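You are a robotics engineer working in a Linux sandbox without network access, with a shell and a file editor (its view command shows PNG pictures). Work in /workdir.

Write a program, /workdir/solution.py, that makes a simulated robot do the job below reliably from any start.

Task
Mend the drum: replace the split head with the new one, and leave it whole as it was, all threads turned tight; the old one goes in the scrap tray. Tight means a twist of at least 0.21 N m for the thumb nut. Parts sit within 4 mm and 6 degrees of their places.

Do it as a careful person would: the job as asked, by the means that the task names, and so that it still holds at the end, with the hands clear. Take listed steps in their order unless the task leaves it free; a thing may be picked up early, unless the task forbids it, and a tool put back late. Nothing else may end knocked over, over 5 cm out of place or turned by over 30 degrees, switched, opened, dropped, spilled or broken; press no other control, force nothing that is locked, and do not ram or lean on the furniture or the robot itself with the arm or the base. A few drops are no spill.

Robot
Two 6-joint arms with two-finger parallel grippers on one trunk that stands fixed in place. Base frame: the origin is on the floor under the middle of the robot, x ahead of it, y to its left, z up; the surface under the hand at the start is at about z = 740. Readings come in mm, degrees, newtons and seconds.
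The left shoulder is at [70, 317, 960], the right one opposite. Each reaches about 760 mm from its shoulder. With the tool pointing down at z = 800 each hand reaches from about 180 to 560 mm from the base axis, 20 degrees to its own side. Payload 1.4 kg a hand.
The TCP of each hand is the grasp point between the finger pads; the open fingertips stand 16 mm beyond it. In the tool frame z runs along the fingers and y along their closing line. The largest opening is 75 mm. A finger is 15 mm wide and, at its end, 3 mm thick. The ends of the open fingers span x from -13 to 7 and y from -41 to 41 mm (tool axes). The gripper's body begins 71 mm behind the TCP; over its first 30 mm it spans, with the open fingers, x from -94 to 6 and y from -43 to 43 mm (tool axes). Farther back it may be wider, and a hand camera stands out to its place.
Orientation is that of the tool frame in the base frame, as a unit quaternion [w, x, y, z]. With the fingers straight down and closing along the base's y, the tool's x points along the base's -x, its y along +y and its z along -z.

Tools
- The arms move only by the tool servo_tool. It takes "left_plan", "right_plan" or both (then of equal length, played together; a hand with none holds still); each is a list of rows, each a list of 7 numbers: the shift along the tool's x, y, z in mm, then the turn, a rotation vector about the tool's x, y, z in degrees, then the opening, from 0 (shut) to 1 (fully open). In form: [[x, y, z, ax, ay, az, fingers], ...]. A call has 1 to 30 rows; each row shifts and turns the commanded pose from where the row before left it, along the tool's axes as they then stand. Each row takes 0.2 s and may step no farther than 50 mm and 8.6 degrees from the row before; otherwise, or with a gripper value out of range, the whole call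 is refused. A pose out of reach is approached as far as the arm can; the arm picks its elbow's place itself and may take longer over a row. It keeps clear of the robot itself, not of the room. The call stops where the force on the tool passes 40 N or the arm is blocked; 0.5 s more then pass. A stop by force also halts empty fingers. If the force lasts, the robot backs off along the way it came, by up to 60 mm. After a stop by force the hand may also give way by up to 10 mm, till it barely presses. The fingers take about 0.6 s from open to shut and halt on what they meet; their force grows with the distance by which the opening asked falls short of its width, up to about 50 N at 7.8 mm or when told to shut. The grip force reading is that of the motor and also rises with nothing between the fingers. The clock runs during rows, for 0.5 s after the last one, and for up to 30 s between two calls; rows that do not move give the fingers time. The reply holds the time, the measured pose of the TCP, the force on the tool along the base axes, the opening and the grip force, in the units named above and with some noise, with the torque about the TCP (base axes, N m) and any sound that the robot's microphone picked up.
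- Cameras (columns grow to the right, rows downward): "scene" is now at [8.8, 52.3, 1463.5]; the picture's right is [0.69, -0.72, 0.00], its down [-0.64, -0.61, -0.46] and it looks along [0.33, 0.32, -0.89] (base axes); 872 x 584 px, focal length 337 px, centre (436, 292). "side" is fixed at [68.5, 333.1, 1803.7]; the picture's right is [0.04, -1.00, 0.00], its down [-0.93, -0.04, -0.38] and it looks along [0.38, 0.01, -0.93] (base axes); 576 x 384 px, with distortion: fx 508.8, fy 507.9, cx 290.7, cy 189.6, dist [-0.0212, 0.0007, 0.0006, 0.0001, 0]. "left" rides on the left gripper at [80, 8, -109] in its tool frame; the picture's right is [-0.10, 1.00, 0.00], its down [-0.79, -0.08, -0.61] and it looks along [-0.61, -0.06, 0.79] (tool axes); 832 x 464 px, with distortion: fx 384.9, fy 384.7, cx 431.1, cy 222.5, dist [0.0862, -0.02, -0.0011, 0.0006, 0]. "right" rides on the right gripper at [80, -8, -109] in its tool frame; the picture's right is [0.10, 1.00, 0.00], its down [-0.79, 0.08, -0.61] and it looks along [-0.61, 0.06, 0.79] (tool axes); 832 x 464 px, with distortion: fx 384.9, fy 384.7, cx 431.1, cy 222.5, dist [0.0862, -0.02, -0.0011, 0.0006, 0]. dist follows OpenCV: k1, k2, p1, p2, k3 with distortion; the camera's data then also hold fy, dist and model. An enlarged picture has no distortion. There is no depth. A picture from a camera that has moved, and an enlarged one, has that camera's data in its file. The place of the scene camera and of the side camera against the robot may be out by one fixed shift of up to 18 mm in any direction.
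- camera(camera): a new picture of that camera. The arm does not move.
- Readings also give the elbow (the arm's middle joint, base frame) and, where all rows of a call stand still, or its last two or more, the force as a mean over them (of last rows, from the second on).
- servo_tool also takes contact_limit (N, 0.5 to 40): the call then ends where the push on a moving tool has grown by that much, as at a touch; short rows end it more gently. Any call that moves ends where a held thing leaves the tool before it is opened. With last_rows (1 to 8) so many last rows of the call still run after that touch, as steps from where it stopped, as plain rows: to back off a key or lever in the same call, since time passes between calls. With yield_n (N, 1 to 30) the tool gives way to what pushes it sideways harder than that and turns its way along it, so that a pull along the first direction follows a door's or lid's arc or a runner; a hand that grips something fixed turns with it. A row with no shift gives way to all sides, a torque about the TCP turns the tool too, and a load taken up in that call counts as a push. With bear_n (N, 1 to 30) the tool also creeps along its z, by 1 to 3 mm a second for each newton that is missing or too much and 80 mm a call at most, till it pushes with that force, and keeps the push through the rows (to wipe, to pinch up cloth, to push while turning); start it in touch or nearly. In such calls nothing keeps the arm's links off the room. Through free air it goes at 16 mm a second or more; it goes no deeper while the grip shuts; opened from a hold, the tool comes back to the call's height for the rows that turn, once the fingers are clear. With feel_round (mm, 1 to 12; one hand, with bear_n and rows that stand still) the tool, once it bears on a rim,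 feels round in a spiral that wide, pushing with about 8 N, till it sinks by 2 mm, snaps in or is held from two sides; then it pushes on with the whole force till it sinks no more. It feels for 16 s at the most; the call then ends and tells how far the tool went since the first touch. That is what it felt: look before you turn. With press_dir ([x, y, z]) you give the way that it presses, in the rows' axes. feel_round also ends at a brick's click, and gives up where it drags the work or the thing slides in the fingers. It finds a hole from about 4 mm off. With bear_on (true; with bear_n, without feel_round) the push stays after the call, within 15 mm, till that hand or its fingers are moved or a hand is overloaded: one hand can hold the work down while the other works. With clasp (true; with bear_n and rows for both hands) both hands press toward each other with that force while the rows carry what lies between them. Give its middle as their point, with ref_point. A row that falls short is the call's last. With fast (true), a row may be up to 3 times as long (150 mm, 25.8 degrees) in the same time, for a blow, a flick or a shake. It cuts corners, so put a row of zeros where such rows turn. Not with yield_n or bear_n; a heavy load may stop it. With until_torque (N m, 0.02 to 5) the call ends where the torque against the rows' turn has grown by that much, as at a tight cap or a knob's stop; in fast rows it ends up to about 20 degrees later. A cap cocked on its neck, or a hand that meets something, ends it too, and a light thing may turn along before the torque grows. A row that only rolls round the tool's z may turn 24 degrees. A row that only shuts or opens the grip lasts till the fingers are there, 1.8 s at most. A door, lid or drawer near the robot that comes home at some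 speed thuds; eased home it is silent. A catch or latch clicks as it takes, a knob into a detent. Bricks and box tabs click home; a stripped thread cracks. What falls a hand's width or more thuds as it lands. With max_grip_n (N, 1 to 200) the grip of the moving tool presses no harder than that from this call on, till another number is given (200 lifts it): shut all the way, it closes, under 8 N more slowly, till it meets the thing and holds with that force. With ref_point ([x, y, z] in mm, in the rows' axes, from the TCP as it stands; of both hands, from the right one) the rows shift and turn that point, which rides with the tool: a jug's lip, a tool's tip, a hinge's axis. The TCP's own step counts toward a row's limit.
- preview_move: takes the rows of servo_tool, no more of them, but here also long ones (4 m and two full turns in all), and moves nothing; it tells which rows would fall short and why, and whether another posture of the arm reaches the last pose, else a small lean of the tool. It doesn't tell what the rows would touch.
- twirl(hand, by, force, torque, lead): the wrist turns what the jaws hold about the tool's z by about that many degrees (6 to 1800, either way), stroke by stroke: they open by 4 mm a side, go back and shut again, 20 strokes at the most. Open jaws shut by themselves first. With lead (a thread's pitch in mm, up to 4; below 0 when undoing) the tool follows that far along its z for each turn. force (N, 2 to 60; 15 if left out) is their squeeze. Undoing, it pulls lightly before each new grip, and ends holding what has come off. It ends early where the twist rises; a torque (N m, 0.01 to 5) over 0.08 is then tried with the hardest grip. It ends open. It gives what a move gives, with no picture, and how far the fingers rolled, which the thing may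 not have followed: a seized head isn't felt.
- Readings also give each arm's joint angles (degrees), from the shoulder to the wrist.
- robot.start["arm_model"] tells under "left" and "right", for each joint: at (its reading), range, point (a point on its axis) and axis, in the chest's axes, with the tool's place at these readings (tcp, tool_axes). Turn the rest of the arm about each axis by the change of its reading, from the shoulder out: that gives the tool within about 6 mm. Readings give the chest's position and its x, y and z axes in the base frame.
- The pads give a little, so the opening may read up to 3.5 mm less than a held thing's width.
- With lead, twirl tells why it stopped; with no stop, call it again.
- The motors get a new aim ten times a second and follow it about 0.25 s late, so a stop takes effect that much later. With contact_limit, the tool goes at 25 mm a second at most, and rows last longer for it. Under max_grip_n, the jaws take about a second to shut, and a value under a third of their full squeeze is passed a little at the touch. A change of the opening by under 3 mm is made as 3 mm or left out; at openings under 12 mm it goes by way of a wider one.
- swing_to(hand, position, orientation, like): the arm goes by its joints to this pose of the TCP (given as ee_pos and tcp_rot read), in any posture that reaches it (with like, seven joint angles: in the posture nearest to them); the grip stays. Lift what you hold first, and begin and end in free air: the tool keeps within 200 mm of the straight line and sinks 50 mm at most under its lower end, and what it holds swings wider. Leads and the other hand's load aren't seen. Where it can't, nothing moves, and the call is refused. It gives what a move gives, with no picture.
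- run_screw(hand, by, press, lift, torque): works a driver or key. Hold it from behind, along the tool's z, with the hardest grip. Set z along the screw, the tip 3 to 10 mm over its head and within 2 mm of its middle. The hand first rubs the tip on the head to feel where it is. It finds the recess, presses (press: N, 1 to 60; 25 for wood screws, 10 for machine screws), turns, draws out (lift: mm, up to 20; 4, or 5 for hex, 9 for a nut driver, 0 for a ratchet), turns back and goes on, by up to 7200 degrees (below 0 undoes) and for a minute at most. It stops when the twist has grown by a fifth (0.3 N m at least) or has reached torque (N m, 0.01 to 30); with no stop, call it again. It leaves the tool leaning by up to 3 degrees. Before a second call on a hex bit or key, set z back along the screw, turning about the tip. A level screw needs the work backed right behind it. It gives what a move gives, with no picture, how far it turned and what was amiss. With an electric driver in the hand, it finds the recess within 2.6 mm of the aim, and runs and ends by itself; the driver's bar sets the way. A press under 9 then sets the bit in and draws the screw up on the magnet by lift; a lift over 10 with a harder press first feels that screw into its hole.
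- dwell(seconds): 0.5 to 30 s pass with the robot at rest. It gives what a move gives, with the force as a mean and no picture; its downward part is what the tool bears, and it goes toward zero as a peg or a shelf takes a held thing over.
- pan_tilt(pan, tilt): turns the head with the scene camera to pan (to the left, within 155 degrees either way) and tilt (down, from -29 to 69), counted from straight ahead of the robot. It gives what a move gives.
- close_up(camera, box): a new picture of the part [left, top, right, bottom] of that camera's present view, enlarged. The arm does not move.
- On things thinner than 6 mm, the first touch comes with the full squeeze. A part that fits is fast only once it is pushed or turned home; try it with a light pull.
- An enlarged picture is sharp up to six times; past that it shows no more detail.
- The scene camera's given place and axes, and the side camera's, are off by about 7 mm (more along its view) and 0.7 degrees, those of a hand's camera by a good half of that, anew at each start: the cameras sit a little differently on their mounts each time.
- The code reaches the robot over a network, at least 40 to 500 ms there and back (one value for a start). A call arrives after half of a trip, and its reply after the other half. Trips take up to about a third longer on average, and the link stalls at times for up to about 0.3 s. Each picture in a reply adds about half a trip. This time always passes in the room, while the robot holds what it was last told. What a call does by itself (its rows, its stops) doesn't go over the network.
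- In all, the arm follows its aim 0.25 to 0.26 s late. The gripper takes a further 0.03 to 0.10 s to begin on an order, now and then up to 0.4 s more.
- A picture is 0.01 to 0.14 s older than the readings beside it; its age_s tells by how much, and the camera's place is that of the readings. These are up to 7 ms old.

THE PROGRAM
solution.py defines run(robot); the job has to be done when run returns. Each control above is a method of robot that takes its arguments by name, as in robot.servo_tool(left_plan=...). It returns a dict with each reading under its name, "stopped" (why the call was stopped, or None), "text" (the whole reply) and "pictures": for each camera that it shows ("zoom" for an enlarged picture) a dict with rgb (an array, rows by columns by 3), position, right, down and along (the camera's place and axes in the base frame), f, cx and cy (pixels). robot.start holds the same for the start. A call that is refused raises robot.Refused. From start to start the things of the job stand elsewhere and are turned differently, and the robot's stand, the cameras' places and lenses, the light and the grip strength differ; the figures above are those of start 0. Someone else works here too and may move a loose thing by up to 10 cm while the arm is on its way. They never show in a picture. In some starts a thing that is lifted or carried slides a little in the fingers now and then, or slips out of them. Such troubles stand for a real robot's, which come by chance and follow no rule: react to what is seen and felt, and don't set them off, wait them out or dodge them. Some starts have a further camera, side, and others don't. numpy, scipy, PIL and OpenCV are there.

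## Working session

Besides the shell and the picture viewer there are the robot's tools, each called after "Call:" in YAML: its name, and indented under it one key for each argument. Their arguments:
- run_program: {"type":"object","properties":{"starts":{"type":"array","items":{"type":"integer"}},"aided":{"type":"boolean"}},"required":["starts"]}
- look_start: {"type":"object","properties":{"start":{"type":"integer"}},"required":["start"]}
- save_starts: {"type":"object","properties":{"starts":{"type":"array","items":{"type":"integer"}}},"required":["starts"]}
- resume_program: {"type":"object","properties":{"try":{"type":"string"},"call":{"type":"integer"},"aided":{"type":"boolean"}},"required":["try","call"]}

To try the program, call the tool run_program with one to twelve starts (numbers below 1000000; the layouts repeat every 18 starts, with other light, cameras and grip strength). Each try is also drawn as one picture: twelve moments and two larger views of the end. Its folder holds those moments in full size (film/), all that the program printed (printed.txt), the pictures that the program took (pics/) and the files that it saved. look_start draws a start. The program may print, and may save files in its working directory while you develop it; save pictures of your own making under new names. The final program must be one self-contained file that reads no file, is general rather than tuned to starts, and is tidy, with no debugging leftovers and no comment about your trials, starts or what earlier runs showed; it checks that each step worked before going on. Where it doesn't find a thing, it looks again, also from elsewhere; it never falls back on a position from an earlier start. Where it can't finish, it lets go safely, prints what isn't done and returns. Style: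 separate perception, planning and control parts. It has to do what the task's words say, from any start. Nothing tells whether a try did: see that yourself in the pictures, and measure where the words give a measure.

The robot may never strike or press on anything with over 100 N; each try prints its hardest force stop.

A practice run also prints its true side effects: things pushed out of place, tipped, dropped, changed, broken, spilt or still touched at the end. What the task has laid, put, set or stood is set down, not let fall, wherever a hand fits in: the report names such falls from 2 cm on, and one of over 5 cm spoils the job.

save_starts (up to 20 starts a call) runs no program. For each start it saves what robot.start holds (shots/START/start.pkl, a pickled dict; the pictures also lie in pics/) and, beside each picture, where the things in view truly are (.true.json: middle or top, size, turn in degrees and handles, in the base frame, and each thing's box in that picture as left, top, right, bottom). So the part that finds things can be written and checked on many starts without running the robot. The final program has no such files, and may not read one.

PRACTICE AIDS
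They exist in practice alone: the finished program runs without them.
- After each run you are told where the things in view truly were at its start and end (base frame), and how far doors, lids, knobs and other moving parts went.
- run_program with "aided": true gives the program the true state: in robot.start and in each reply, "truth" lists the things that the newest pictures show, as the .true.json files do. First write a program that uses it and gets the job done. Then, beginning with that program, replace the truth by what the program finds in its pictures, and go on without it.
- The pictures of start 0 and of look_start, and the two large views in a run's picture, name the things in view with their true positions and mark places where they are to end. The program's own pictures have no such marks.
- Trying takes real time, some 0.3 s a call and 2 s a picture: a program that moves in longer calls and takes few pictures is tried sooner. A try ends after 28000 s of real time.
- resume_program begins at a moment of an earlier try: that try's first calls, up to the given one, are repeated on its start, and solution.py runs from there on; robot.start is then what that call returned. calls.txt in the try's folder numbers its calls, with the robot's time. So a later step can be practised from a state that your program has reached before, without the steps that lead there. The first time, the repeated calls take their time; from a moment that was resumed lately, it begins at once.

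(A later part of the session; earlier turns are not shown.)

```bash
cd /workdir && wc -l src/* && cat build.sh final.sh && grep -h "PROOF\|DRAWN" runs/034_start{100,103,104,107,110}/notes.txt | cut -c1-200 | head -80
```

```text
   188 src/00_geometry.py
   303 src/10_edges.py
   239 src/20_shapes.py
   182 src/25_scene.py
    60 src/27_fallen.py
   120 src/30_estimate.py
   307 src/40_world.py
   406 src/45_plans.py
   273 src/50_arm.py
   185 src/60_eyes.py
   189 src/65_crew.py
   350 src/70_nuts.py
   104 src/75_hoop.py
   145 src/80_heads.py
   194 src/90_job.py
  3245 total
#!/bin/bash
# usage: build.sh [dev files...]
cd /workdir; cat src/*.py "$@" > solution.py; python3 -c "import ast;ast.parse(open('solution.py').read())"
#!/bin/bash
# the self-contained program, without the development lines
cd /workdir; cat src/*.py | grep -v '#DBG$' > "${1:-solution.py}"
python3 dev/lint.py "${1:-solution.py}"
DRAWN 2 0.34 1 [0.11, 0.07, 0.09, 0.14, 0.19, 0.24, 0.27, 0.37] drum -0.1
DRAWN 0 0.34 1 [0.1, 0.12, 0.11, 0.26, 0.21, 0.23, 0.33, 0.37] drum -0.5
DRAWN 1 0.34 1 [0.11, 0.11, 0.06, 0.08, 0.29, 0.33, 0.43] drum -0.3
DRAWN 3 0.34 1 [0.06, 0.04, 0.16, 0.2, 0.27, 0.34] drum -0.2
DRAWN 2 0.34 1 [0.44] drum 0.0
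DRAWN 2 0.34 3 [0.47, 0.44, 0.54] drum -0.2
DRAWN 0 0.34 1 [0.39] drum 0.0
DRAWN 0 0.34 3 [0.32, 0.39, 0.38] drum -1.0
DRAWN 1 0.34 1 [0.42] drum 0.0
DRAWN 1 0.34 3 [0.37, 0.41, 0.47] drum -0.6
DRAWN 3 0.34 1 [0.19, 0.38] drum -0.2
DRAWN 3 0.34 1 [0.08, 0.04, 0.09, 0.03, 0.04, 0.08, 0.03, 0.08, 0.11, 0.04, 0.06, 0.07, 0.1, 0.05, 0.11, 0.07, 0.06, 0.11, 0.28, 0.29, 0.38] drum 0.3
DRAWN 3 0.34 3 [0.35, 0.42, 0.55] drum -0.0
DRAWN 2 0.45 3 [0.45, 0.38, 0.36, 0.5, 0.48, 0.54] drum -0.3
DRAWN 0 0.45 3 [0.47, 0.44, 0.39, 0.45, 0.56] drum -1.0
DRAWN 1 0.45 3 [0.42] drum -3.6
DRAWN 3 0.45 3 [0.09, 0.31, 0.25, 0.28, 0.28, 0.32, 0.52, 0.54] drum 0.1
PROOF 2 [0.51 0.31] [0.48 0.33]
PROOF 3 [0.49 0.31] [0.42 0.48]
PROOF 0 [0.41 0.23] [0.43 0.36]
PROOF 1 [0.44 0.25] [0.52 0.34]
DRAWN 0 0.34 1 [0.12, 0.1, 0.1, 0.12, 0.11, 0.35] drum 0.0
DRAWN 2 0.34 1 [0.09, 0.13, 0.12, 0.15, 0.15, 0.13, 0.13, 0.19, 0.25, 0.26, 0.37] drum -0.3
DRAWN 1 0.34 1 [0.09, 0.02, 0.04, 0.14, 0.2, 0.22, 0.33, 0.37] drum -0.1
DRAWN 3 0.34 1 [0.06, 0.06, 0.06, 0.25, 0.31, 0.35] drum -0.4
DRAWN 3 0.34 1 [0.41] drum 0.0
DRAWN 3 0.34 3 [0.42, 0.48, 0.48] drum -0.1
DRAWN 1 0.34 1 [0.42] drum 0.0
DRAWN 1 0.34 3 [0.4, 0.46] drum -2.9
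DRAWN 0 0.34 1 [0.33, 0.45] drum 0.1
DRAWN 0 0.34 3 [0.48, 0.55] drum 0.0
DRAWN 2 0.34 1 [0.31, 0.34] drum -0.3
DRAWN 2 0.34 3 [0.28, 0.39, 0.38] drum -0.0
DRAWN 0 0.45 3 [0.3, 0.34] drum -2.0
DRAWN 0 0.45 3 [0.38, 0.56, 0.59] drum -0.1
DRAWN 2 0.45 3 [0.38, 0.38, 0.48, 0.51] drum -0.2
DRAWN 1 0.45 3 [0.32, 0.39, 0.49, 0.51] drum -0.2
DRAWN 3 0.45 3 [0.48, 0.51, 0.5] drum -0.4
PROOF 3 [0.45 0.31] [0.48 0.36]
PROOF 0 [0.35 0.28] [0.63 0.58]
PROOF 1 [0.45 0.35] [0.53 0.35]
PROOF 2 [0.49 0.41] [0.52 0.35]
DRAWN 2 0.34 1 [0.06, 0.07, 0.1, 0.17, 0.14, 0.27, 0.32, 0.35] drum -0.2
DRAWN 0 0.34 1 [0.08, 0.08, 0.11, 0.23, 0.22, 0.32, 0.34] drum -0.3
DRAWN 1 0.34 1 [0.03, 0.1, 0.09, 0.13, 0.17, 0.17, 0.31, 0.34] drum -0.2
DRAWN 3 0.34 1 [0.08, 0.11, 0.25, 0.28, 0.28, 0.37] drum 0.6
DRAWN 1 0.34 1 [0.45] drum 0.0
DRAWN 1 0.34 3 [0.4, 0.5, 0.53] drum 0.0
DRAWN 3 0.34 1 [0.35] drum 0.0
DRAWN 3 0.34 3 [0.43, 0.4, 0.51] drum -1.7
DRAWN 0 0.34 1 [0.22, 0.35] drum -0.7
DRAWN 0 0.34 1 [0.07, 0.07, 0.05, 0.08, 0.1, 0.07, 0.04, 0.07, 0.03, 0.02, 0.08, 0.04, 0.05, 0.07, 0.07, 0.11, 0.06, 0.09, 0.24, 0.35] drum -0.4
DRAWN 0 0.34 3 [0.33, 0.34, 0.42] drum -0.2
DRAWN 2 0.34 1 [0.57] drum 0.0
DRAWN 2 0.34 3 [0.5, 0.51, 0.5] drum -0.2
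DRAWN 2 0.45 3 [0.4, 0.53, 0.48] drum -0.1
DRAWN 0 0.45 3 [0.39, 0.58, 0.48] drum -0.4
DRAWN 1 0.45 3 [0.52, 0.55, 0.49] drum -0.5
DRAWN 3 0.45 3 [0.44, 0.38, 0.37, 0.56, 0.58] drum -0.5
PROOF 0 [0.45 0.32] [0.52 0.46]
PROOF 1 [0.51 0.32] [0.43 0.33]
PROOF 2 [0.42 0.33] [0.52 0.41]
PROOF 3 [0.46 0.36] [0.58 0.45]
DRAWN 0 0.34 1 [0.06, 0.09, 0.12, 0.2, 0.17, 0.3, 0.36] drum 0.2
DRAWN 2 0.34 1 [0.16, 0.06, 0.11, 0.11, 0.33, 0.33, 0.38] drum -0.3
DRAWN 3 0.34 1 [0.06, 0.07, 0.07, 0.21, 0.33, 0.4] drum -0.5
DRAWN 1 0.34 1 [0.03, 0.05, 0.07, 0.12, 0.18, 0.29, 0.27, 0.39] drum -0.5
DRAWN 1 0.34 1 [0.45] drum 0.0
DRAWN 1 0.34 3 [0.42, 0.31, 0.36] drum -1.6
DRAWN 3 0.34 1 [0.45] drum 0.0
DRAWN 3 0.34 3 [0.38] drum -3.6
DRAWN 0 0.34 1 [0.52] drum 0.0
DRAWN 0 0.34 3 [0.24] drum -4.5
DRAWN 2 0.34 1 [0.37] drum 0.0
DRAWN 2 0.34 3 [0.26, 0.55, 0.35] drum 0.4
DRAWN 0 0.45 3 [0.32] drum -2.9
DRAWN 0 0.45 3 [0.28] drum -4.6
DRAWN 0 0.45 3 [0.24] drum -4.2
DRAWN 0 0.45 3 [0.33] drum -3.4
DRAWN 2 0.45 3 [0.41] drum -2.9
```

```bash
cd /workdir && cat src/50_arm.py
```

```text
# ======================================================================================
# Control: the arms and the head
# ======================================================================================

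class Unfinished(Exception):
    """The job cannot go on; the text says why."""


class Mishap(Exception):
    """A step did not go as planned; the robot looks again before it repeats the step."""


def needed(plan, trouble):
    """A plan that must have been found."""
    if plan is None:
        raise Mishap(trouble)
    return plan


class SceneCamera:
    """The camera on the robot's head."""

    name = "scene"
    NOISE = np.array([0.3, 0.3, 0.6, 0.1, 0.1, 0.08])

    def __init__(self, robot):
        self.robot, self.lens = robot, Picture(robot.start["pictures"]["scene"])
        self.first = self.angles = np.array(robot.start["head pan, tilt"], float)
        self.given = self.lens.pose

    def turn_to(self, pan, tilt):
        self.robot.pan_tilt(pan=float(pan), tilt=float(tilt))
        self.angles = np.array([pan, tilt])
        self.given = turn(z=pan - self.first[0]) @ self.lens.pose @ turn(x=self.first[1] - tilt)

    def face(self, point):
        tilt = min(np.degrees(np.arctan2(self.given[2, 3] - point[2], np.hypot(*point[:2]) - 50)), 68)
        if np.hypot(*((self.angles - (heading(point), tilt)) * (np.cos(np.radians(tilt)), 1))) > 10:
            self.turn_to(heading(point), tilt)

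    def picture(self, box=None):
        if box is None:
            pic = head_picture(self.robot.camera(camera=self.name)["pictures"][self.name])
        else:
            pic = head_picture(self.robot.close_up(camera=self.name, box=box)["pictures"]["zoom"])
        self.given = pic.pose
        return pic


class Arm:
    """Moves a hand to true poses: it undoes the estimated errors and leads each joint by its friction."""

    FRICTION = np.array([0.25, 0.8, 0.7, 0.45, 0.35, 0.4])
    FULL_WIDTH = 75.0
    NOISE = np.array([0.12, 0.12, 0.12, 0.05, 0.05, 0.05])

    def __init__(self, robot, name, world):
        self.robot, self.name, self.estimator = robot, name, world.estimator
        self.kin = Kinematics(robot.start, name)
        self.estimator.add_arm(name, self.kin)
        self.reach = Reach(world, name, self.kin)
        self.q = None
        self._read(robot.start)
        self.command, self.aim, self.way = self.q.copy(), self.q.copy(), np.zeros(6)
        self.friction, self.sag = self.FRICTION.copy(), np.zeros(6)
        self.opening = self.width
        self.lens = Picture(robot.start["pictures"][name])
        self.given_mounts = [inv(self.kin.forward(self.q)) @ self.lens.pose]
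        self.mount = self.given_mounts[0]
        self.load = self.load_pose = None               # name of the held part, and its pose in the tool's frame

    def _read(self, reply):
        prefix = self.name + "_"
        R = Rotation.from_quat(np.roll(reply[prefix + "tcp_rot"], -1)).as_matrix()
        q = self.kin.inverse(pose(R, reply[prefix + "ee_pos"]))
        if self.q is not None:
            self.estimator.arm_moved(self.name, q - self.q)
        self.q, self.width, self.angles = q, reply[prefix + "grip_width"], reply[prefix + "joint angles"]
        self.torque = np.array(reply[prefix + "torque"])
        self.reply, self.force = reply, np.array(reply[prefix + "force"])  #DBG

    @property
    def tool(self):
        return self.estimator.tool(self.name, self.q)

    @property
    def camera(self):
        return self.tool @ self.mount

    def joints(self, T):
        return self.estimator.joints(self.name, T)

    def miss(self, T):
        """Where the hand is, seen from a pose that it was sent to."""
        return (inv(T) @ self.tool)[:3, 3]

    def hold(self, name, T):
        self.load, self.load_pose, self.reach.load = name, T, rim_balls(SHAPES[name], T)

    @property
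    def gripping(self):
        """Whether something keeps the fingers wider open than they were told."""
        return self.width > self.opening + 1

    def unload(self):
        self.load, self.load_pose, self.reach.load = None, None, np.zeros((0, 4))

    def picture(self, box=None, masked=True):
        """A picture from the hand's camera; the joint values are brought up to that moment."""
        if box is None:
            pic = Picture(self.robot.camera(camera=self.name)["pictures"][self.name])
        else:
            pic = Picture(self.robot.close_up(camera=self.name, box=box)["pictures"]["zoom"])
        first = self.given_mounts[0]
        self.given_mounts.append(inv(self.kin.forward(self.q)) @ pic.pose)
        given = first @ twist(np.median([untwist(inv(first) @ T) for T in self.given_mounts[-40:]], axis=0))
        self.q = self.kin.inverse(pic.pose @ inv(given))
        if masked:
            for hull in Fingers(self.width).hulls():
                pic.block(apply(inv(self.mount), hull))
        return pic

    def _send(self, commands, opening, **options):
        """Play commanded joint values as rows; returns whether a torque that was asked for ended them."""
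        most = 3.0 if options.get("fast") else 1.0
        rows, ends, at = [], [], self.kin.forward(self.command)
        for goal in self.kin.forward(np.clip(commands, self.kin.lo + 0.5, self.kin.hi - 0.5)):
            step = untwist(inv(at) @ goal)
            count = int(max(np.linalg.norm(step[:3]) / 49, np.linalg.norm(step[3:]) / 8.55) / most) + 1
            for k in range(count, 0, -1):
                step = np.round(untwist(inv(at) @ goal) / k, 8)
                at = at @ twist(step)
                rows.append([*step.tolist(), float(np.clip(opening / self.FULL_WIDTH, 0, 1))])
                ends.append(at)
        for i in range(0, len(rows), 30):
            try:
                reply = self.robot.servo_tool(**{self.name + "_plan": rows[i:i + 30]}, **options)
            except self.robot.Refused as refusal:
                raise Mishap(f"a move was refused: {refusal}") from refusal
            self._read(reply)
            self.command, self.opening = self.kin.inverse(ends[i:i + 30][-1]), opening
            if reply["stopped"] or "out of reach" in reply["text"]:
                self.command, self.aim, self.way = self.q.copy(), self.q.copy(), np.zeros(6)
                if "torque grew" in (reply["stopped"] or ""):
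                    return True
                raise Mishap(reply["stopped"] or f"a pose is beyond the {self.name} arm's reach")
        return False

    def _anchor(self):
        """Command the present pose outright, since the small errors of rows add up in the commanded pose."""
        command = self.q + self.sag
        T = self.kin.forward(command)
        try:
            reply = self.robot.swing_to(hand=self.name, position=T[:3, 3].tolist(), like=self.angles,
                                        orientation=np.roll(Rotation.from_matrix(T[:3, :3]).as_quat(), 1).tolist())
        except self.robot.Refused:
            note('   anchor refused')  #DBG
            return
        before = self.q  #DBG
        self._read(reply)
        if np.abs(self.q - before).max() > 0.5: note('   anchor moved', self.q - before)  #DBG
        self.command, self.aim, self.way = self.q.copy() if reply["stopped"] else command, self.q.copy(), np.zeros(6)

    def play(self, path, opening=None, free=False, **options):
        """Follow read joint values, each joint led by its friction in the way that it is going; a new opening is
        set first. A move through free air also tells how large that friction is."""
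        if self.kin.margin(np.array(path)).min() < min(self.kin.margin(self.aim) - 1, -8):
            raise Mishap(f"a pose is beyond the {self.name} arm's reach")
        opening = self.opening if opening is None else opening
        commands = [self.command] * (2 if opening < self.opening else int(opening > self.opening))
        trailing, run = self.q.copy() if free else self.aim.copy(), np.zeros(6)
        for q in path:
            way = np.where(np.abs(q - trailing) > 0.03, np.sign(q - trailing), self.way)
            run = np.where(way == self.way, run, 0) + 0.7 * np.abs(q - trailing)
            trailing += 0.7 * (q - trailing)
            self.way, self.aim = way, q
            commands.append(q + self.sag + way * self.friction)
        twisted = self._send(commands, opening, **options)
        if free:
            short = np.clip(self.aim - self.q, -0.6, 0.6) * (run > 0.8)
            self.sag = np.clip(self.sag + 0.1 * short, -0.5, 0.5)
            self.friction = np.clip(self.friction + 0.15 * short * self.way, 0.4 * self.FRICTION, 2 * self.FRICTION)
        return twisted

    def line(self, T, step=25.0, angle=6.0):
        """Read joint values along the straight way to a true pose."""
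        start = self.estimator.tool(self.name, self.aim)
        move = untwist(inv(start) @ T)
        count = int(max(np.linalg.norm(move[:3]) / step, np.linalg.norm(move[3:]) / angle)) + 1
        return list(self.joints(np.array([between(start, T, (k + 1) / count) for k in range(count)])))

    def glide(self, T, step=25.0, **options):
        """Go straight to a true pose, by steps of so many mm."""
        path = self.line(T, step)
        self.play(path + path[-1:], **options)

    def settle(self, T, step, lead=(0, 0, 0), **options):
        """Glide to a true pose, and again with a longer lead where the hand falls short; returns the lead to use next."""
        for _ in range(5):
            self.glide(T @ shift(*lead), step, **options)
            miss, options = self.miss(T), {}
            note('   settle miss', miss, 'lead', np.array(lead))  #DBG
            lead = np.clip(lead - 0.3 * miss, -7, 7)
            if np.linalg.norm(miss) < 4.5 and miss[2] < 3:
                break
        if np.linalg.norm(miss) > 7 or miss[2] > 4.5:
            raise Mishap("the fingers did not get round what they should grip")
        return lead

    def wind(self, T, drop, radius, turns):
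        """Go down from a true pose on a narrow helix, so that a hole finds its pin."""
        shares = np.linspace(0, 1, 8 * turns + 1)[1:]
        poses = [shift(*(radius * min(3 * s, 1) * direction(360 * turns * s) - drop * s * UP)) @ T for s in shares]
        self.play(list(self.joints(np.array(poses + [shift(z=-drop) @ T] * 2))))

    def travel(self, goal, opening=None, step=35.0, angle=7.5, rest=2):
        """Go by the joints, on a clear way, to read joint values; each leg starts and ends gently."""
        self._anchor()
        opening = self.opening if opening is None else opening
        stops = self.reach.route(self.aim, goal, max(self.width, opening)) if self.kin.margin(goal) > 0 else None
        path = [self.aim]
        for stop in needed(stops, f"the {self.name} arm finds no clear way"):
            poses = self.kin.forward(np.linspace(path[-1], stop, 9))
            moves = np.array([untwist(inv(a) @ b) for a, b in zip(poses[:-1], poses[1:])])
            count = int(8 * max(np.linalg.norm(moves[:, :3], axis=1).max() / step,
                                np.linalg.norm(moves[:, 3:], axis=1).max() / angle)) + 2
            path += list(path[-1] + np.outer(gentle_shares(count), stop - path[-1]))
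        self.play(path[1:] + [goal] * rest, opening, free=True)
        note('   travel', self.name[0], 'miss', self.aim - self.q, 'fr', self.friction, 'sag', self.sag)  #DBG

    def relax(self):
        """Stop pressing on anything: aim at where the hand is."""
        self.aim, self.way = self.q.copy(), np.zeros(6)
        self._send([self.q + self.sag], self.opening)

    def back_off(self):
        """Raise what is held a little; or open the empty fingers and draw them back."""
        if self.load:
            goals = [shift(z=np.clip(TABLE + 170 - self.tool[2, 3], 10, 40)) @ self.tool]
        else:
            self.grip(min(self.width + 16, self.FULL_WIDTH))
            goals = [self.tool @ shift(z=-30), shift(z=30) @ self.tool] * bool(self.tool[2, 3] < TABLE + 200)
        for T in goals:
            if self.kin.margin(self.joints(T)) > 0:
                self.glide(T, step=6)
                return

    def hoist(self, rise, step, drift=(0, 0, 0), **options):
        """Raise the hand, and again where the arm sags under its load."""
        goal = shift(*drift) @ shift(z=rise) @ self.tool
        top = goal[2, 3]
        for _ in range(3):
            self.glide(goal, step, **options)
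            note('   hoist short', top - self.tool[2, 3])  #DBG
            if top - self.tool[2, 3] < 7:
                return
            goal, options = shift(z=top - self.tool[2, 3]) @ goal, {}
        raise Mishap(f"the {self.load} does not come up")

    def lower(self, T, early=14.0):
        """Go down to a true pose and on past it until the hand is held back; returns whether it was, about there."""
        for beyond in (6, 10, 14, 18):
            self.glide(shift(z=-beyond) @ T, step=3)
            note('   lower', beyond, 'miss', self.tool[:3, 3] - T[:3, 3], 'F', self.force)  #DBG
            if self.tool[2, 3] - T[2, 3] + beyond > 5:
                return self.tool[2, 3] - T[2, 3] < early
        return False

    def grip(self, opening):
        """Set the fingers' opening in mm with the arm at rest."""
        self._send([self.command], opening)
```

```bash
cd /workdir && cat src/60_eyes.py
```

```text
# ======================================================================================
# Perception in action: the cameras keep the world up to date
# ======================================================================================

class Eyes:
    """Takes pictures with the scene camera or a hand's camera, the viewer, and measures things in them."""

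    DOUBTS = ((0.4, 0.2, 0.2), (6, 5, 0.27), (40, 15, 0.3))     # a thing's move in mm and degrees; support needed
    ROD_DOUBTS = ((0, 0, 0.3), (2, 5, 0.42), (3, 18, 0.42))     # the same for the drum's turn, which only its rods show
    LOOSE = np.array([1.5, 1.5, 0.3, 0.2, 0.2, 0.7])            # play of the head and the hoop on the shell
    COARSE = np.array([2, 2, 6, 0.5, 0.5, 0.5])                 # error of a fit of the tray, whose walls are thick
    SLIP = {NUT: ((3, 0.8, 3, 2.5, 4, 0.1), PINCH), HOOP: ((3, 0.5, 2, 2, 3, 1.5), PINCH),
            HEAD: ((3, 0.7, 3, 4, 0.1, 2), TIPS)}               # how a held part may shift, and about which point

    def __init__(self, world, scene, arms):
        self.world, self.estimator, self.scene, self.arms = world, world.estimator, scene, arms

    def view(self, viewer, centre=None, radius=0.0):
        """A picture without the robot's own parts, enlarged round a ball if one is given."""
        box = None
        if centre is not None:
            if viewer is self.scene:
                viewer.face(centre)
            box = viewer.lens.box_round(apply(inv(self.estimator.camera(viewer)), centre), radius)
        pic = viewer.picture(box)
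        for arm in self.arms if viewer is self.scene else ():
            centres, radii = arm.reach.bulk(arm.q)
            pic.block_balls(apply(inv(self.estimator.camera(viewer)), centres), radii)
        return pic

    def view_of(self, viewer, name, margin=25.0):
        shape = SHAPES[name]
        if viewer is not self.scene:
            return self.view(viewer)
        return self.view(viewer, middle_of(shape, self.world.pose(name)), shape.radius + margin)

    def _in_the_way(self, viewer, name):
        """(shape, pose in the camera's frame) of what may hide a thing."""
        back, world = inv(self.estimator.camera(viewer)), self.world
        others = [(SHAPES[arm.load], back @ arm.tool @ arm.load_pose) for arm in self.arms if arm.load not in (None, name)]
        return others + [(drum_shape(world.fitted), back @ world.place("drum"))] * (name != "drum")

    def _hide_other_knobs(self, viewer, pic, name):
        world, back = self.world, inv(self.estimator.camera(viewer))
        knobs = [apply(back @ world.pose(other), (NUT_HEIGHT - 7) * UP) for other in NUTS
                 if other != name and (other in world.fitted or other in world.standing)]
        pic.block_balls(knobs, np.full(len(knobs), KNOB_RADIUS + 4))

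    def _measure(self, viewer, pic, name, shape, noise, doubts):
        """Fit a level thing, allowing for ever larger moves until it is found well, and take the result in."""
        estimator, level = self.estimator, self.world.pose(name)[2, 3] - TABLE
        others, before = self._in_the_way(viewer, name), estimator.P
        best, after = None, before
        for mm, degrees, least in doubts:
            estimator.P = before.copy()
            estimator.doubt(name, mm, degrees)
            fit = locate(pic, shape, *estimator.expect(viewer, name, level, noise), others)
            seen(self, viewer, name, pic, shape, fit, others, mm, level, noise)  #DBG
            if fit.holds(least) and fit.found > 12 + mm + 1.5 * degrees and (best is None or fit.merit > 1.15 * best.merit):
                best, after = fit, estimator.P
            if best and best.support > 0.36:
                break
        estimator.P = after
        if best:
            estimator.observe(viewer, name, level, noise, best)
        return best is not None

    def _measure_toppled(self, viewer, pic, name):
        shape, T, camera = SHAPES[name], self.world.pose(name), self.estimator.camera(viewer)
        middle = shift(*middle_of(shape, T))
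        centred, others = Group([(shape, inv(middle) @ T)]), self._in_the_way(viewer, name)
        fit = locate(pic, centred, inv(camera) @ middle, np.diag(np.square([6, 6, 3 + shape.radius / 20, 5, 5, 7])), others)
        T = camera @ fit.T @ inv(middle) @ T
        fallen(name, pic, fit, T, camera, others)  #DBG
        return self._accept(name, fit, T, shape.likely)

    def _accept(self, name, fit, T, least):
        good = fit.holds(least) and fit.count > (50 if name in NUTS else 140) and self.world.vacant(name, middle_of(SHAPES[name], T))
        if good:
            self.world.lay(name, T)
        return good

    def _measure_drum(self, viewer, pic, doubts):
        """First as a whole, then by its rods and nuts alone. A drum that has moved untouched has a new home."""
        world, before = self.world, self.world.astray()
        if not self._measure(viewer, pic, "drum", drum_shape(world.fitted), viewer.NOISE + self.LOOSE, doubts):
            return False
        if flat_distance(before[:3, 3], world.astray()[:3, 3]) > 20:
            pic = self.view_of(viewer, "drum")
            self._measure(viewer, pic, "drum", drum_shape(world.fitted), viewer.NOISE + self.LOOSE, ((10, 15, 0.3),))
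        self._measure(viewer, pic, "drum", drum_shape(world.fitted, muted=(HEAD, HOOP)), viewer.NOISE, self.ROD_DOUBTS)
        if not world.touched and flat_distance(before[:3, 3], world.astray()[:3, 3]) > 20:
            self.estimator.mark("home", "drum")
        world.touched = False
        return True

    def look(self, viewer, name, pic=None, doubts=DOUBTS):
        """Measure where a thing stands; returns whether it was seen. A part that may topple must fit well."""
        pic = pic or self.view_of(viewer, name)
        if name == "drum":
            return self._measure_drum(viewer, pic, doubts)
        if name in NUTS:
            self._hide_other_knobs(viewer, pic, name)
        if self.world.toppled(name):
            return self._measure_toppled(viewer, pic, name)
        if name in AS_FOUND:
            doubts = [(mm, degrees, SHAPES[name].likely) for mm, degrees, _ in doubts[:2]]
        return self._measure(viewer, pic, name, SHAPES[name], viewer.NOISE + self.COARSE * (name == "tray"), doubts)

    def search(self, viewer, name, near, radius):
        """Find a part that may lie in any way within a radius of a point; returns whether it was seen."""
        shape, world, hints = SHAPES[name], self.world, []
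        for radius in (radius, 25):
            pic = self.view(viewer, near, max(radius + shape.radius + 15, 75 * (viewer is not self.scene)))
            self._hide_other_knobs(viewer, pic, name)
            camera, others = self.estimator.camera(viewer), self._in_the_way(viewer, name)
            search = FallenSearch(pic, camera, shape, world.ground, lambda middle: world.vacant(name, middle), others)
            fit, T = search.best(near, radius, hints)
            fallen(name, pic, fit, T, camera, others)  #DBG
            if not fit.holds(0.2):
                break
            near, hints = middle_of(shape, T), [T]
        return self._accept(name, fit, T, shape.sure)

    def confirm(self, arm, name):
        """Measure a thing that the hand has come to; it must still be about where it was."""
        before = inv(arm.tool) @ self.world.pose(name)
        if not (self.look(arm, name) or self.look(self.scene, name)):
            if name in AS_FOUND:
                self.world.lose(name, self.world.pose(name))
            raise Mishap(f"the {name} is not seen where it was")
        if flat_distance((arm.tool @ before)[:3, 3], self.world.pose(name)[:3, 3]) > 20:
            raise Mishap(f"the {name} has moved")

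    def check_load(self, arm, pic=None):
        """Measure how the held part sits between the fingers; it must still be there."""
        shape, (sigma, pivot) = SHAPES[arm.load], self.SLIP[SHAPES[arm.load]]
        if not arm.gripping:
            raise Mishap(f"the {arm.load} is not between the fingers")
        if pic is None:
            pic = self.view(arm, middle_of(NUT, arm.tool @ arm.load_pose), 52) if shape is NUT else self.view(arm)
        centred = Group([(shape, shift(*-pivot) @ arm.load_pose)])
        fit = locate_held(pic, centred, inv(arm.mount) @ shift(*pivot), sigma)
        held(self, arm, pic, centred, fit, pivot)  #DBG
        if fit.holds(0.33):
            arm.hold(arm.load, arm.mount @ fit.T @ shift(*-pivot) @ arm.load_pose)

    def sight(self, arm):
        """Measure the held part against the drum in one picture from the scene camera; returns whether it could."""
        pic = self.view(self.scene, self.world.place("drum", 75)[:3, 3], 135)
        self.look(self.scene, "drum", pic, self.DOUBTS[:2])
        camera = self.estimator.camera(self.scene)
        guess, others = inv(camera) @ arm.tool @ arm.load_pose, self._in_the_way(self.scene, arm.load)
        fit = locate_held(pic, SHAPES[arm.load], guess, (4, 4, 2, 2, 2, 2), others)
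        if arm.load == "hoop":
            fit = best_spin(pic, HOOP, fit, (2, 2, 1, 1, 1, 2), others)
        sighted(self, arm, pic, guess, fit, others)  #DBG
        if fit.holds(0.3):
            arm.hold(arm.load, inv(arm.tool) @ camera @ fit.T)
        return fit.holds(0.3)

    def rod_tip(self, arm, i):
        """Where the tip of a rod is, from a picture that also shows the nut which the hand holds over it."""
        tip = self.world.rod(i, ROD_TOP)
        pic = self.view(arm, tip + 28 * UP, 42)
        self.check_load(arm, pic)
        guess, others = inv(arm.camera) @ shift(*tip), [(NUT, inv(arm.mount) @ arm.load_pose)]
        fit = locate(pic, ROD_TIP, guess, np.diag(np.square([2, 2, 0.3, 1.5, 1.5, 0.1])), others)
        note('   tip', Logged.count, 'sup %.2f n %d' % (fit.support, fit.count), (arm.camera @ fit.T)[:3, 3] - tip)  #DBG
        overlay('t', pic, ROD_TIP, fit.T, others)  #DBG
        return (arm.camera @ fit.T)[:3, 3] if fit.holds(0.5) else tip

    def fitted_pose(self, viewer, name):
        """The pose in the drum's frame of a part that should sit on the drum; None if it is not seen there."""
        world = self.world
        pic = self.view_of(viewer, "drum")
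        self.look(viewer, "drum", pic)
        drum = inv(self.estimator.camera(viewer)) @ world.place("drum")
        others = [(drum_shape({other: T for other, T in world.fitted.items() if other != name}), drum)]
        fit = locate_held(pic, SHAPES[name], drum @ world.fitted.get(name, SEATS[name]), (5, 5, 4, 3, 3, 1.5), others)
        note(' fitted', name, Logged.count, 'sup %.2f n %d' % (fit.support, fit.count), untwist(inv(drum @ SEATS[name]) @ fit.T))  #DBG
        overlay('f', pic, SHAPES[name], fit.T, others)  #DBG
        return inv(drum) @ fit.T if fit.holds(0.3) else None
```

```bash
cd /workdir && cat src/65_crew.py src/90_job.py
```

```text
# ======================================================================================
# Control: both arms together
# ======================================================================================

class Crew:
    """Both arms and the cameras. One arm works at a time while the other is parked at its side."""

    def __init__(self, robot):
        self.robot, self.world = robot, World()
        self.arms = {side: Arm(robot, side, self.world) for side in ("left", "right")}
        self.scene = SceneCamera(robot)
        self.eyes = Eyes(self.world, self.scene, list(self.arms.values()))
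        self.arm, self.calibrated = None, set()

    @property
    def load(self):
        return self.arm and self.arm.load

    @property
    def reaches(self):
        """Of both arms, as they are with empty hands."""
        return [arm.reach.holding() for arm in self.arms.values()]

    @property
    def eye(self):
        """Where the scene camera is when it faces the drum."""
        return apply(turn(z=heading(self.world.place("drum")[:3, 3]) - self.scene.first[0]), self.scene.lens.pose[:3, 3])

    def park(self, arm):
        goal = PARKED * [1 if arm.name == "left" else -1, 1, 1, 1, 1, 1]
        if np.abs(arm.aim - goal).max() > 3:
            if "drum" not in self.world.estimator.slots:
                arm.travel(np.r_[arm.aim[0], goal[1:]], rest=0)
            arm.travel(goal, rest=0)
        points = np.array([arm.kin.base, *arm.kin.frames(arm.q)[0], arm.tool[:3, 3]])
        balls = np.vstack([np.linspace(a, b, 4) for a, b in zip(points[1:3], points[2:4])] + [points[[0, 4, 5]]])
        for other in self.arms.values():
            if other is not arm:
                other.reach.other_arm = np.column_stack([balls, np.full(len(balls), 65)])

    def take_arm(self, side):
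        """Make one arm the working one."""
        self.park(self.arms["right" if side == "left" else "left"])
        self.arm = self.arms[side]
        if side not in self.calibrated:
            self.calibrate(self.arm)
        return self.arm

    def overview(self, pan, tilt):
        """A picture of the table from above; pan counts from the way in which the head first looked."""
        self.scene.turn_to(self.scene.first[0] + pan, tilt)
        pic = self.scene.picture()
        box = glare_box(pic)
        return self.scene.picture(box) if box else pic

    def overviews(self):
        """Pictures of the table from one place after another, with the arms out of the way."""
        for arm in self.arms.values():
            self.park(arm)
        yield self.overview(0, 60)
        if "side" in self.robot.start["pictures"]:
            yield head_picture(self.robot.camera(camera="side")["pictures"]["side"])
        for pan, tilt in ((25, 52), (-25, 52), (55, 45), (-55, 45)):
            yield self.overview(pan, tilt)

    def survey(self):
        """Find the drum, the new head, the tray, the leaflet and the table's top."""
        world = self.world
        for pic in self.overviews():
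            drum = find_drum(pic, pic.pose)
            if drum is None:
                continue
            colours = Colours(pic, pic.pose, drum)
            head, tray = find_new_head(pic, pic.pose, colours, drum), find_tray(pic, pic.pose, colours)
            if head is not None and tray is not None:
                break
        else:
            raise Mishap("the drum, the new head and the tray are not all seen")
        round_things = [(drum, 118, 105), (head, 100, 47)]
        table, leaflet = map_table(pic, pic.pose, colours, round_things)
        bounds = table_outline(table)
        for pan in (35, -35):
            pic = self.overview(pan, 58)
            table |= bounds & map_table(pic, pic.pose, Colours(pic, pic.pose, drum), round_things)[0]
        world.table, world.leaflet, world.surveyed = distance_from(~table), distance_from(leaflet), drum[:3, 3]
        world.estimator.put("drum", drum, (20, 20, 2))
        world.estimator.put("tray", tray, (20, 20, 2))
        world.stand("new head", levelled(head, TABLE + NEW_HEAD_LEVEL), (20, 20, 2))
        for mark in ("survey", "home"):
            world.estimator.mark(mark, "drum")
        for name in ("drum", "new head", "tray"):
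            self.eyes.look(self.scene, name)

    def calibrate(self, arm):
        """Learn where the camera sits against the fingers, and the arm's errors from views round the drum."""
        views, fingers_seen = 0, False
        for turned, lean, distance in ((0, 10, 320), (50, 20, 260), (90, 0, 260), (0, 40, 250), (-50, 20, 260), (-90, 0, 260)):
            q = plan_view(arm.reach, arm.mount, self.world.place("drum", 80)[:3, 3], turned, distance, lean)
            if q is None:
                continue
            arm.travel(q, Arm.FULL_WIDTH)
            if not fingers_seen:
                fit = locate(arm.picture(masked=False), Fingers(arm.width), inv(arm.given_mounts[0]),
                             np.diag(np.square([4, 4, 4, 0.3, 0.3, 0.3])))
                note('fingers', fit.support, untwist(inv(arm.given_mounts[0]) @ inv(fit.T)))  #DBG
                fingers_seen = fit.holds(0.5)
                arm.mount = inv(fit.T) if fingers_seen else arm.mount
            views += fingers_seen and self.eyes.look(arm, "drum")
        if views < 3:
            raise Mishap(f"the {arm.name} hand's camera does not find the drum")
        self.calibrated.add(arm.name)
        note('errors', self.world.estimator.x[self.world.estimator.slots[arm.name]][:18], 'drum', self.world.place("drum")[:2, 3])  #DBG

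    def viewers(self, point, distance=320.0, lean=10.0):
        """Yields the scene camera and then, if the hands are empty, their cameras looking at a point from several sides."""
        if not self.load:
            self.park(self.arm)
        yield self.scene
        for side in sorted(self.calibrated, key=lambda side: side != self.arm.name) if not self.load else ():
            for turned in (0, 60, -60):
                q = plan_view(self.arms[side].reach, self.arms[side].mount, point, turned, distance, lean)
                if q is not None:
                    self.take_arm(side).travel(q, Arm.FULL_WIDTH)
                    yield self.arm

    def find(self, name):
        """Look for a level thing near its last place and then widely, from one place after another."""
        return any(self.eyes.look(viewer, name, self.eyes.view_of(viewer, name, margin))
                   for viewer in self.viewers(self.world.place(name, 40)[:3, 3])
                   for margin in ((25, 130) if viewer is self.scene else (25,)))

    def fitted_pose(self, name):
        """The pose in the drum's frame of a part on the drum, seen with the hands clear; None if it is not there."""
        for viewer in itertools.islice(self.viewers(self.world.place("drum", 80)[:3, 3], 300, 30), 2):
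            T = self.eyes.fitted_pose(viewer, name)
            if T is not None:
                return T
        return None

    def find_lost(self, name):
        """Find a part that is not where it was: back on the drum, or lying somewhere round its last place."""
        world, last = self.world, middle_of(SHAPES[name], self.world.lost[name])
        if flat_distance(last, (world.place("drum") @ SEATS[name])[:3, 3]) < 45 and near_seat(name, self.fitted_pose(name)):
            world.fitted[name] = shift(z=THREAD * (name in NUTS)) @ SEATS[name]
        else:
            near = np.r_[last[:2], TABLE + world.ground(last) + 15]
            if not any(self.eyes.search(viewer, name, near, radius) for viewer in self.viewers(near)
                       for radius in ((130, 400) if viewer is self.scene else (160,))):
                raise Unfinished(f"the {name} is not found any more")
        del world.lost[name]
        if world.toppled(name) and name not in NUTS:
            near = middle_of(SHAPES[name], world.pose(name))
            any(viewer is not self.scene and self.eyes.search(viewer, name, near, 40) for viewer in self.viewers(near))

    def recover(self):
        """Back away from whatever went wrong and look at everything again."""
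        arm, world = self.arm, self.world
        world.touch()
        arm.relax()
        if arm.load and not arm.gripping:
            world.lose(arm.load, arm.tool @ arm.load_pose)
            arm.unload()
        arm.back_off()
        self.find("drum")
        if self.load:
            return
        for name in ("tray", *world.standing):
            if name in AS_FOUND:
                self.eyes.look(self.scene, name)
            elif not isinstance(SHAPES[name], Block) and not world.toppled(name):
                self.find(name)
        for name in set(NUTS) & set(world.fitted):
            if world.fitted[name][2, 3] > NUT_SEAT + THREAD - 1 and not near_seat(name, self.fitted_pose(name)):
                world.lose(name, world.pose(name))
        for name in list(world.lost):
            self.find_lost(name)

    def put_aside(self):
        """Set whatever the working hand holds down on a free part of the table, tilted as it is."""
        arm = self.arm
        found = roomy_spots(self.world, arm.reach, SHAPES[arm.load], arm.load_pose, arm.tool)
        T = needed(next(found, None), f"there is no place for the {arm.load}")[0]
        arm.travel(arm.joints(shift(z=25) @ T))
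        arm.lower(T)
        arm.relax()
        self.world.lay(arm.load, arm.tool @ arm.load_pose)
        arm.unload()


# ======================================================================================
# The job as a whole
# ======================================================================================

class Job:
    """The steps of the repair. Each one starts from what the world holds, so it can be repeated after a mishap."""

    TRIES = 7

    def __init__(self, robot):
        self.crew = Crew(robot)
        self.world = self.crew.world
        self.setbacks = (Mishap, robot.Refused, ValueError, cv2.error)
        self.tightened = [0] * 4                        # how often each nut has been drawn up
        self.steps = [("find the parts", self.crew.survey),
                      ("take the thumb nuts off", self.remove_nuts),
                      ("take the hoop off", self.remove_hoop),
                      ("put the split head in the scrap tray", self.scrap_old_head),
                      ("lay the new head on the shell", self.fit_new_head),
                      ("put the hoop back", self.fit_hoop),
                      ("put the thumb nuts back", self.fit_nuts),
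                      ("tighten the thumb nuts", self.tighten_nuts),
                      ("leave the drum in its place", self.bring_drum_home),
                      ("check the drum", self.check)]

    def nut_order(self, rods, crosswise=False):
        crew = self.crew
        order = plan_nut_order(self.world, crew.reaches, crew.arm and crew.arm.name, rods, crosswise)
        return sorted(order, key=lambda i: NUTS[i] != crew.load)

    def remove_nuts(self):
        crew, world = self.crew, self.world
        world.remove("hoop's place")
        plan = plan_hoop(world, crew.reaches, crew.eye)
        if plan:
            world.stand("hoop's place", plan[2])
        keep_out = head_room(world, crew.reaches)
        for i in self.nut_order([i for i, name in enumerate(NUTS) if not world.stands_on(name, 0)]):
            if NUTS[i] in world.fitted:
                NutWork(crew, i).take_off()
            NutCarry(crew, i, keep_out).stand()
        world.remove("hoop's place")

    def take_hoop(self):
        crew = self.crew
        if not crew.load:
            side, grip = needed(plan_hoop_take(self.world, crew.reaches, crew.eye), "no arm can take the hoop")
            HoopWork(crew, side).take(grip)

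    def remove_hoop(self):
        crew, world = self.crew, self.world
        if "hoop" in world.fitted:
            side, grip, spot = needed(plan_hoop(world, crew.reaches, crew.eye), "no arm can carry the hoop to a free place")
            HoopWork(crew, side).take(grip)
        else:
            self.take_hoop()
            spot = plan_hoop_spot(world, crew.reaches, crew.arm.name, inv(crew.arm.load_pose), crew.arm.tool)[1]
        HoopWork(crew, crew.arm.name).set_down(needed(spot, "there is no place for the hoop"))

    def pose_on_drum(self, name):
        """The pose in the drum's frame of a part that should lie on the drum."""
        T = self.crew.fitted_pose(name)
        if not near_seat(name, T):
            self.world.lose(name, self.world.pose(name))
            raise Mishap(f"the {name} is not seen on its seat")
        return T

    def seat_head(self, name):
        """See that a head lies level on the shell, pushing it over where it does not; returns whether it does."""
        for _ in range(4):
            T = self.pose_on_drum(name)
            if on_seat(name, T):
                return True
            nudge_head(self.crew, name, T)
        return False

    def scrap_old_head(self):
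        crew, world = self.crew, self.world
        if "old head" in world.fitted:
            self.seat_head("old head")
        if "old head" not in world.standing:
            work = HeadWork(crew, "old head", "drum", "tray")
            if not crew.load:
                work.take_from_shell()
            work.leave_in_tray()
            if not crew.find("old head"):
                world.lose("old head", world.pose("old head"))
                raise Mishap("the split head is not seen in the scrap tray")
        if not world.stands_on("old head", TRAY_FLOOR):
            raise Unfinished("the split head does not lie in the scrap tray")

    def fit_new_head(self):
        crew, world = self.crew, self.world
        if "new head" in world.standing and not world.stands_on("new head", NEW_HEAD_LEVEL):
            raise Unfinished("the new head lies where no finger gets under it")
        if "new head" not in world.fitted:
            work = HeadWork(crew, "new head", "rest", "drum")
            if not crew.load:
                work.take_from_rest()
            work.lay_on_shell()
        if not self.seat_head("new head"):
            raise Mishap("the new head does not lie level on the shell")

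    def fit_hoop(self):
        crew, world = self.crew, self.world
        for _ in range(4):
            if "hoop" in world.fitted and on_seat("hoop", self.pose_on_drum("hoop")):
                return
            self.take_hoop()
            quarter = plan_hoop_quarter(world, crew.arm.reach, inv(crew.arm.load_pose), crew.eye)
            HoopWork(crew, crew.arm.name).put_on(quarter)
        raise Mishap("the hoop does not lie level on the head")

    def fit_nuts(self):
        world = self.world
        down = NUT_SEAT + NutWork.SLACK + 0.1
        rods = [i for i, name in enumerate(NUTS) if name not in world.fitted or world.fitted[name][2, 3] > down]
        for i in self.nut_order(rods):
            if NUTS[i] not in world.fitted:
                NutCarry(self.crew, i).fetch()
            NutWork(self.crew, i).run_down()

    def tighten_nuts(self):
        """Three times round, crosswise, since each nut eases its neighbours as it draws the hoop down."""
        for done, turn_on in enumerate((NutWork.snug, NutWork.prove, NutWork.tighten)):
            for i in self.nut_order([i for i in range(4) if self.tightened[i] == done], crosswise=True):
                turn_on(NutWork(self.crew, i))
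                self.tightened[i] += 1

    def bring_drum_home(self):
        crew, world = self.crew, self.world
        for _ in range(4):
            if not crew.find("drum"):
                raise Mishap("the drum is not seen")
            note('astray', world.astray()[:2, 3], heading(world.astray()[:, 0]))  #DBG
            if world.share_astray() < 0.6:
                return
            side, grip = needed(plan_hoop_take(world, crew.reaches, crew.eye), "no arm can take the drum by its hoop")
            HoopWork(crew, side).slide_home(grip)
        if world.share_astray() > 0.95:
            raise Unfinished("the drum has crept from its place")

    def check(self):
        for name in ("hoop", *NUTS):
            if not any(on_seat(name, self.crew.fitted_pose(name)) for _ in range(2)):
                raise Unfinished(f"the {name} is not seen on its seat")

    def persist(self, step):
        """Carry a step out, looking again and repeating it after each mishap."""
        mishaps, trouble = collections.Counter(), None
        while max(mishaps.values(), default=0) < self.TRIES:
            try:
                if trouble and self.crew.arm:
                    self.crew.recover()
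                return step()
            except self.setbacks as mishap:
                trouble = str(mishap)
                mishaps[len(self.world.fitted), sum(self.tightened)] += 1
                print(f"Trying again: {trouble}")
                trace()  #DBG
        raise Unfinished(trouble)

    def withdraw(self):
        """Set down what is held and take the hands clear, as far as that can be done."""
        crew = self.crew
        for _ in range(3):
            try:
                if crew.load:
                    crew.put_aside()
                if crew.arm and not crew.load:
                    crew.arm.back_off()
                    crew.park(crew.arm)
                return
            except self.setbacks as mishap:
                print(f"While withdrawing: {mishap}")

    def do(self):
        while self.steps:
            try:
                checkpoint(self)  #DBG
                self.persist(self.steps[0][1])
            except Unfinished as reason:
                self.withdraw()
                print(f"Stopped because {reason}. Not done: {', '.join(text for text, _ in self.steps)}.")
                return
            del self.steps[0]
        self.withdraw()
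        print("The drum is mended.")


def run(robot):
    Job(robot).do()
```

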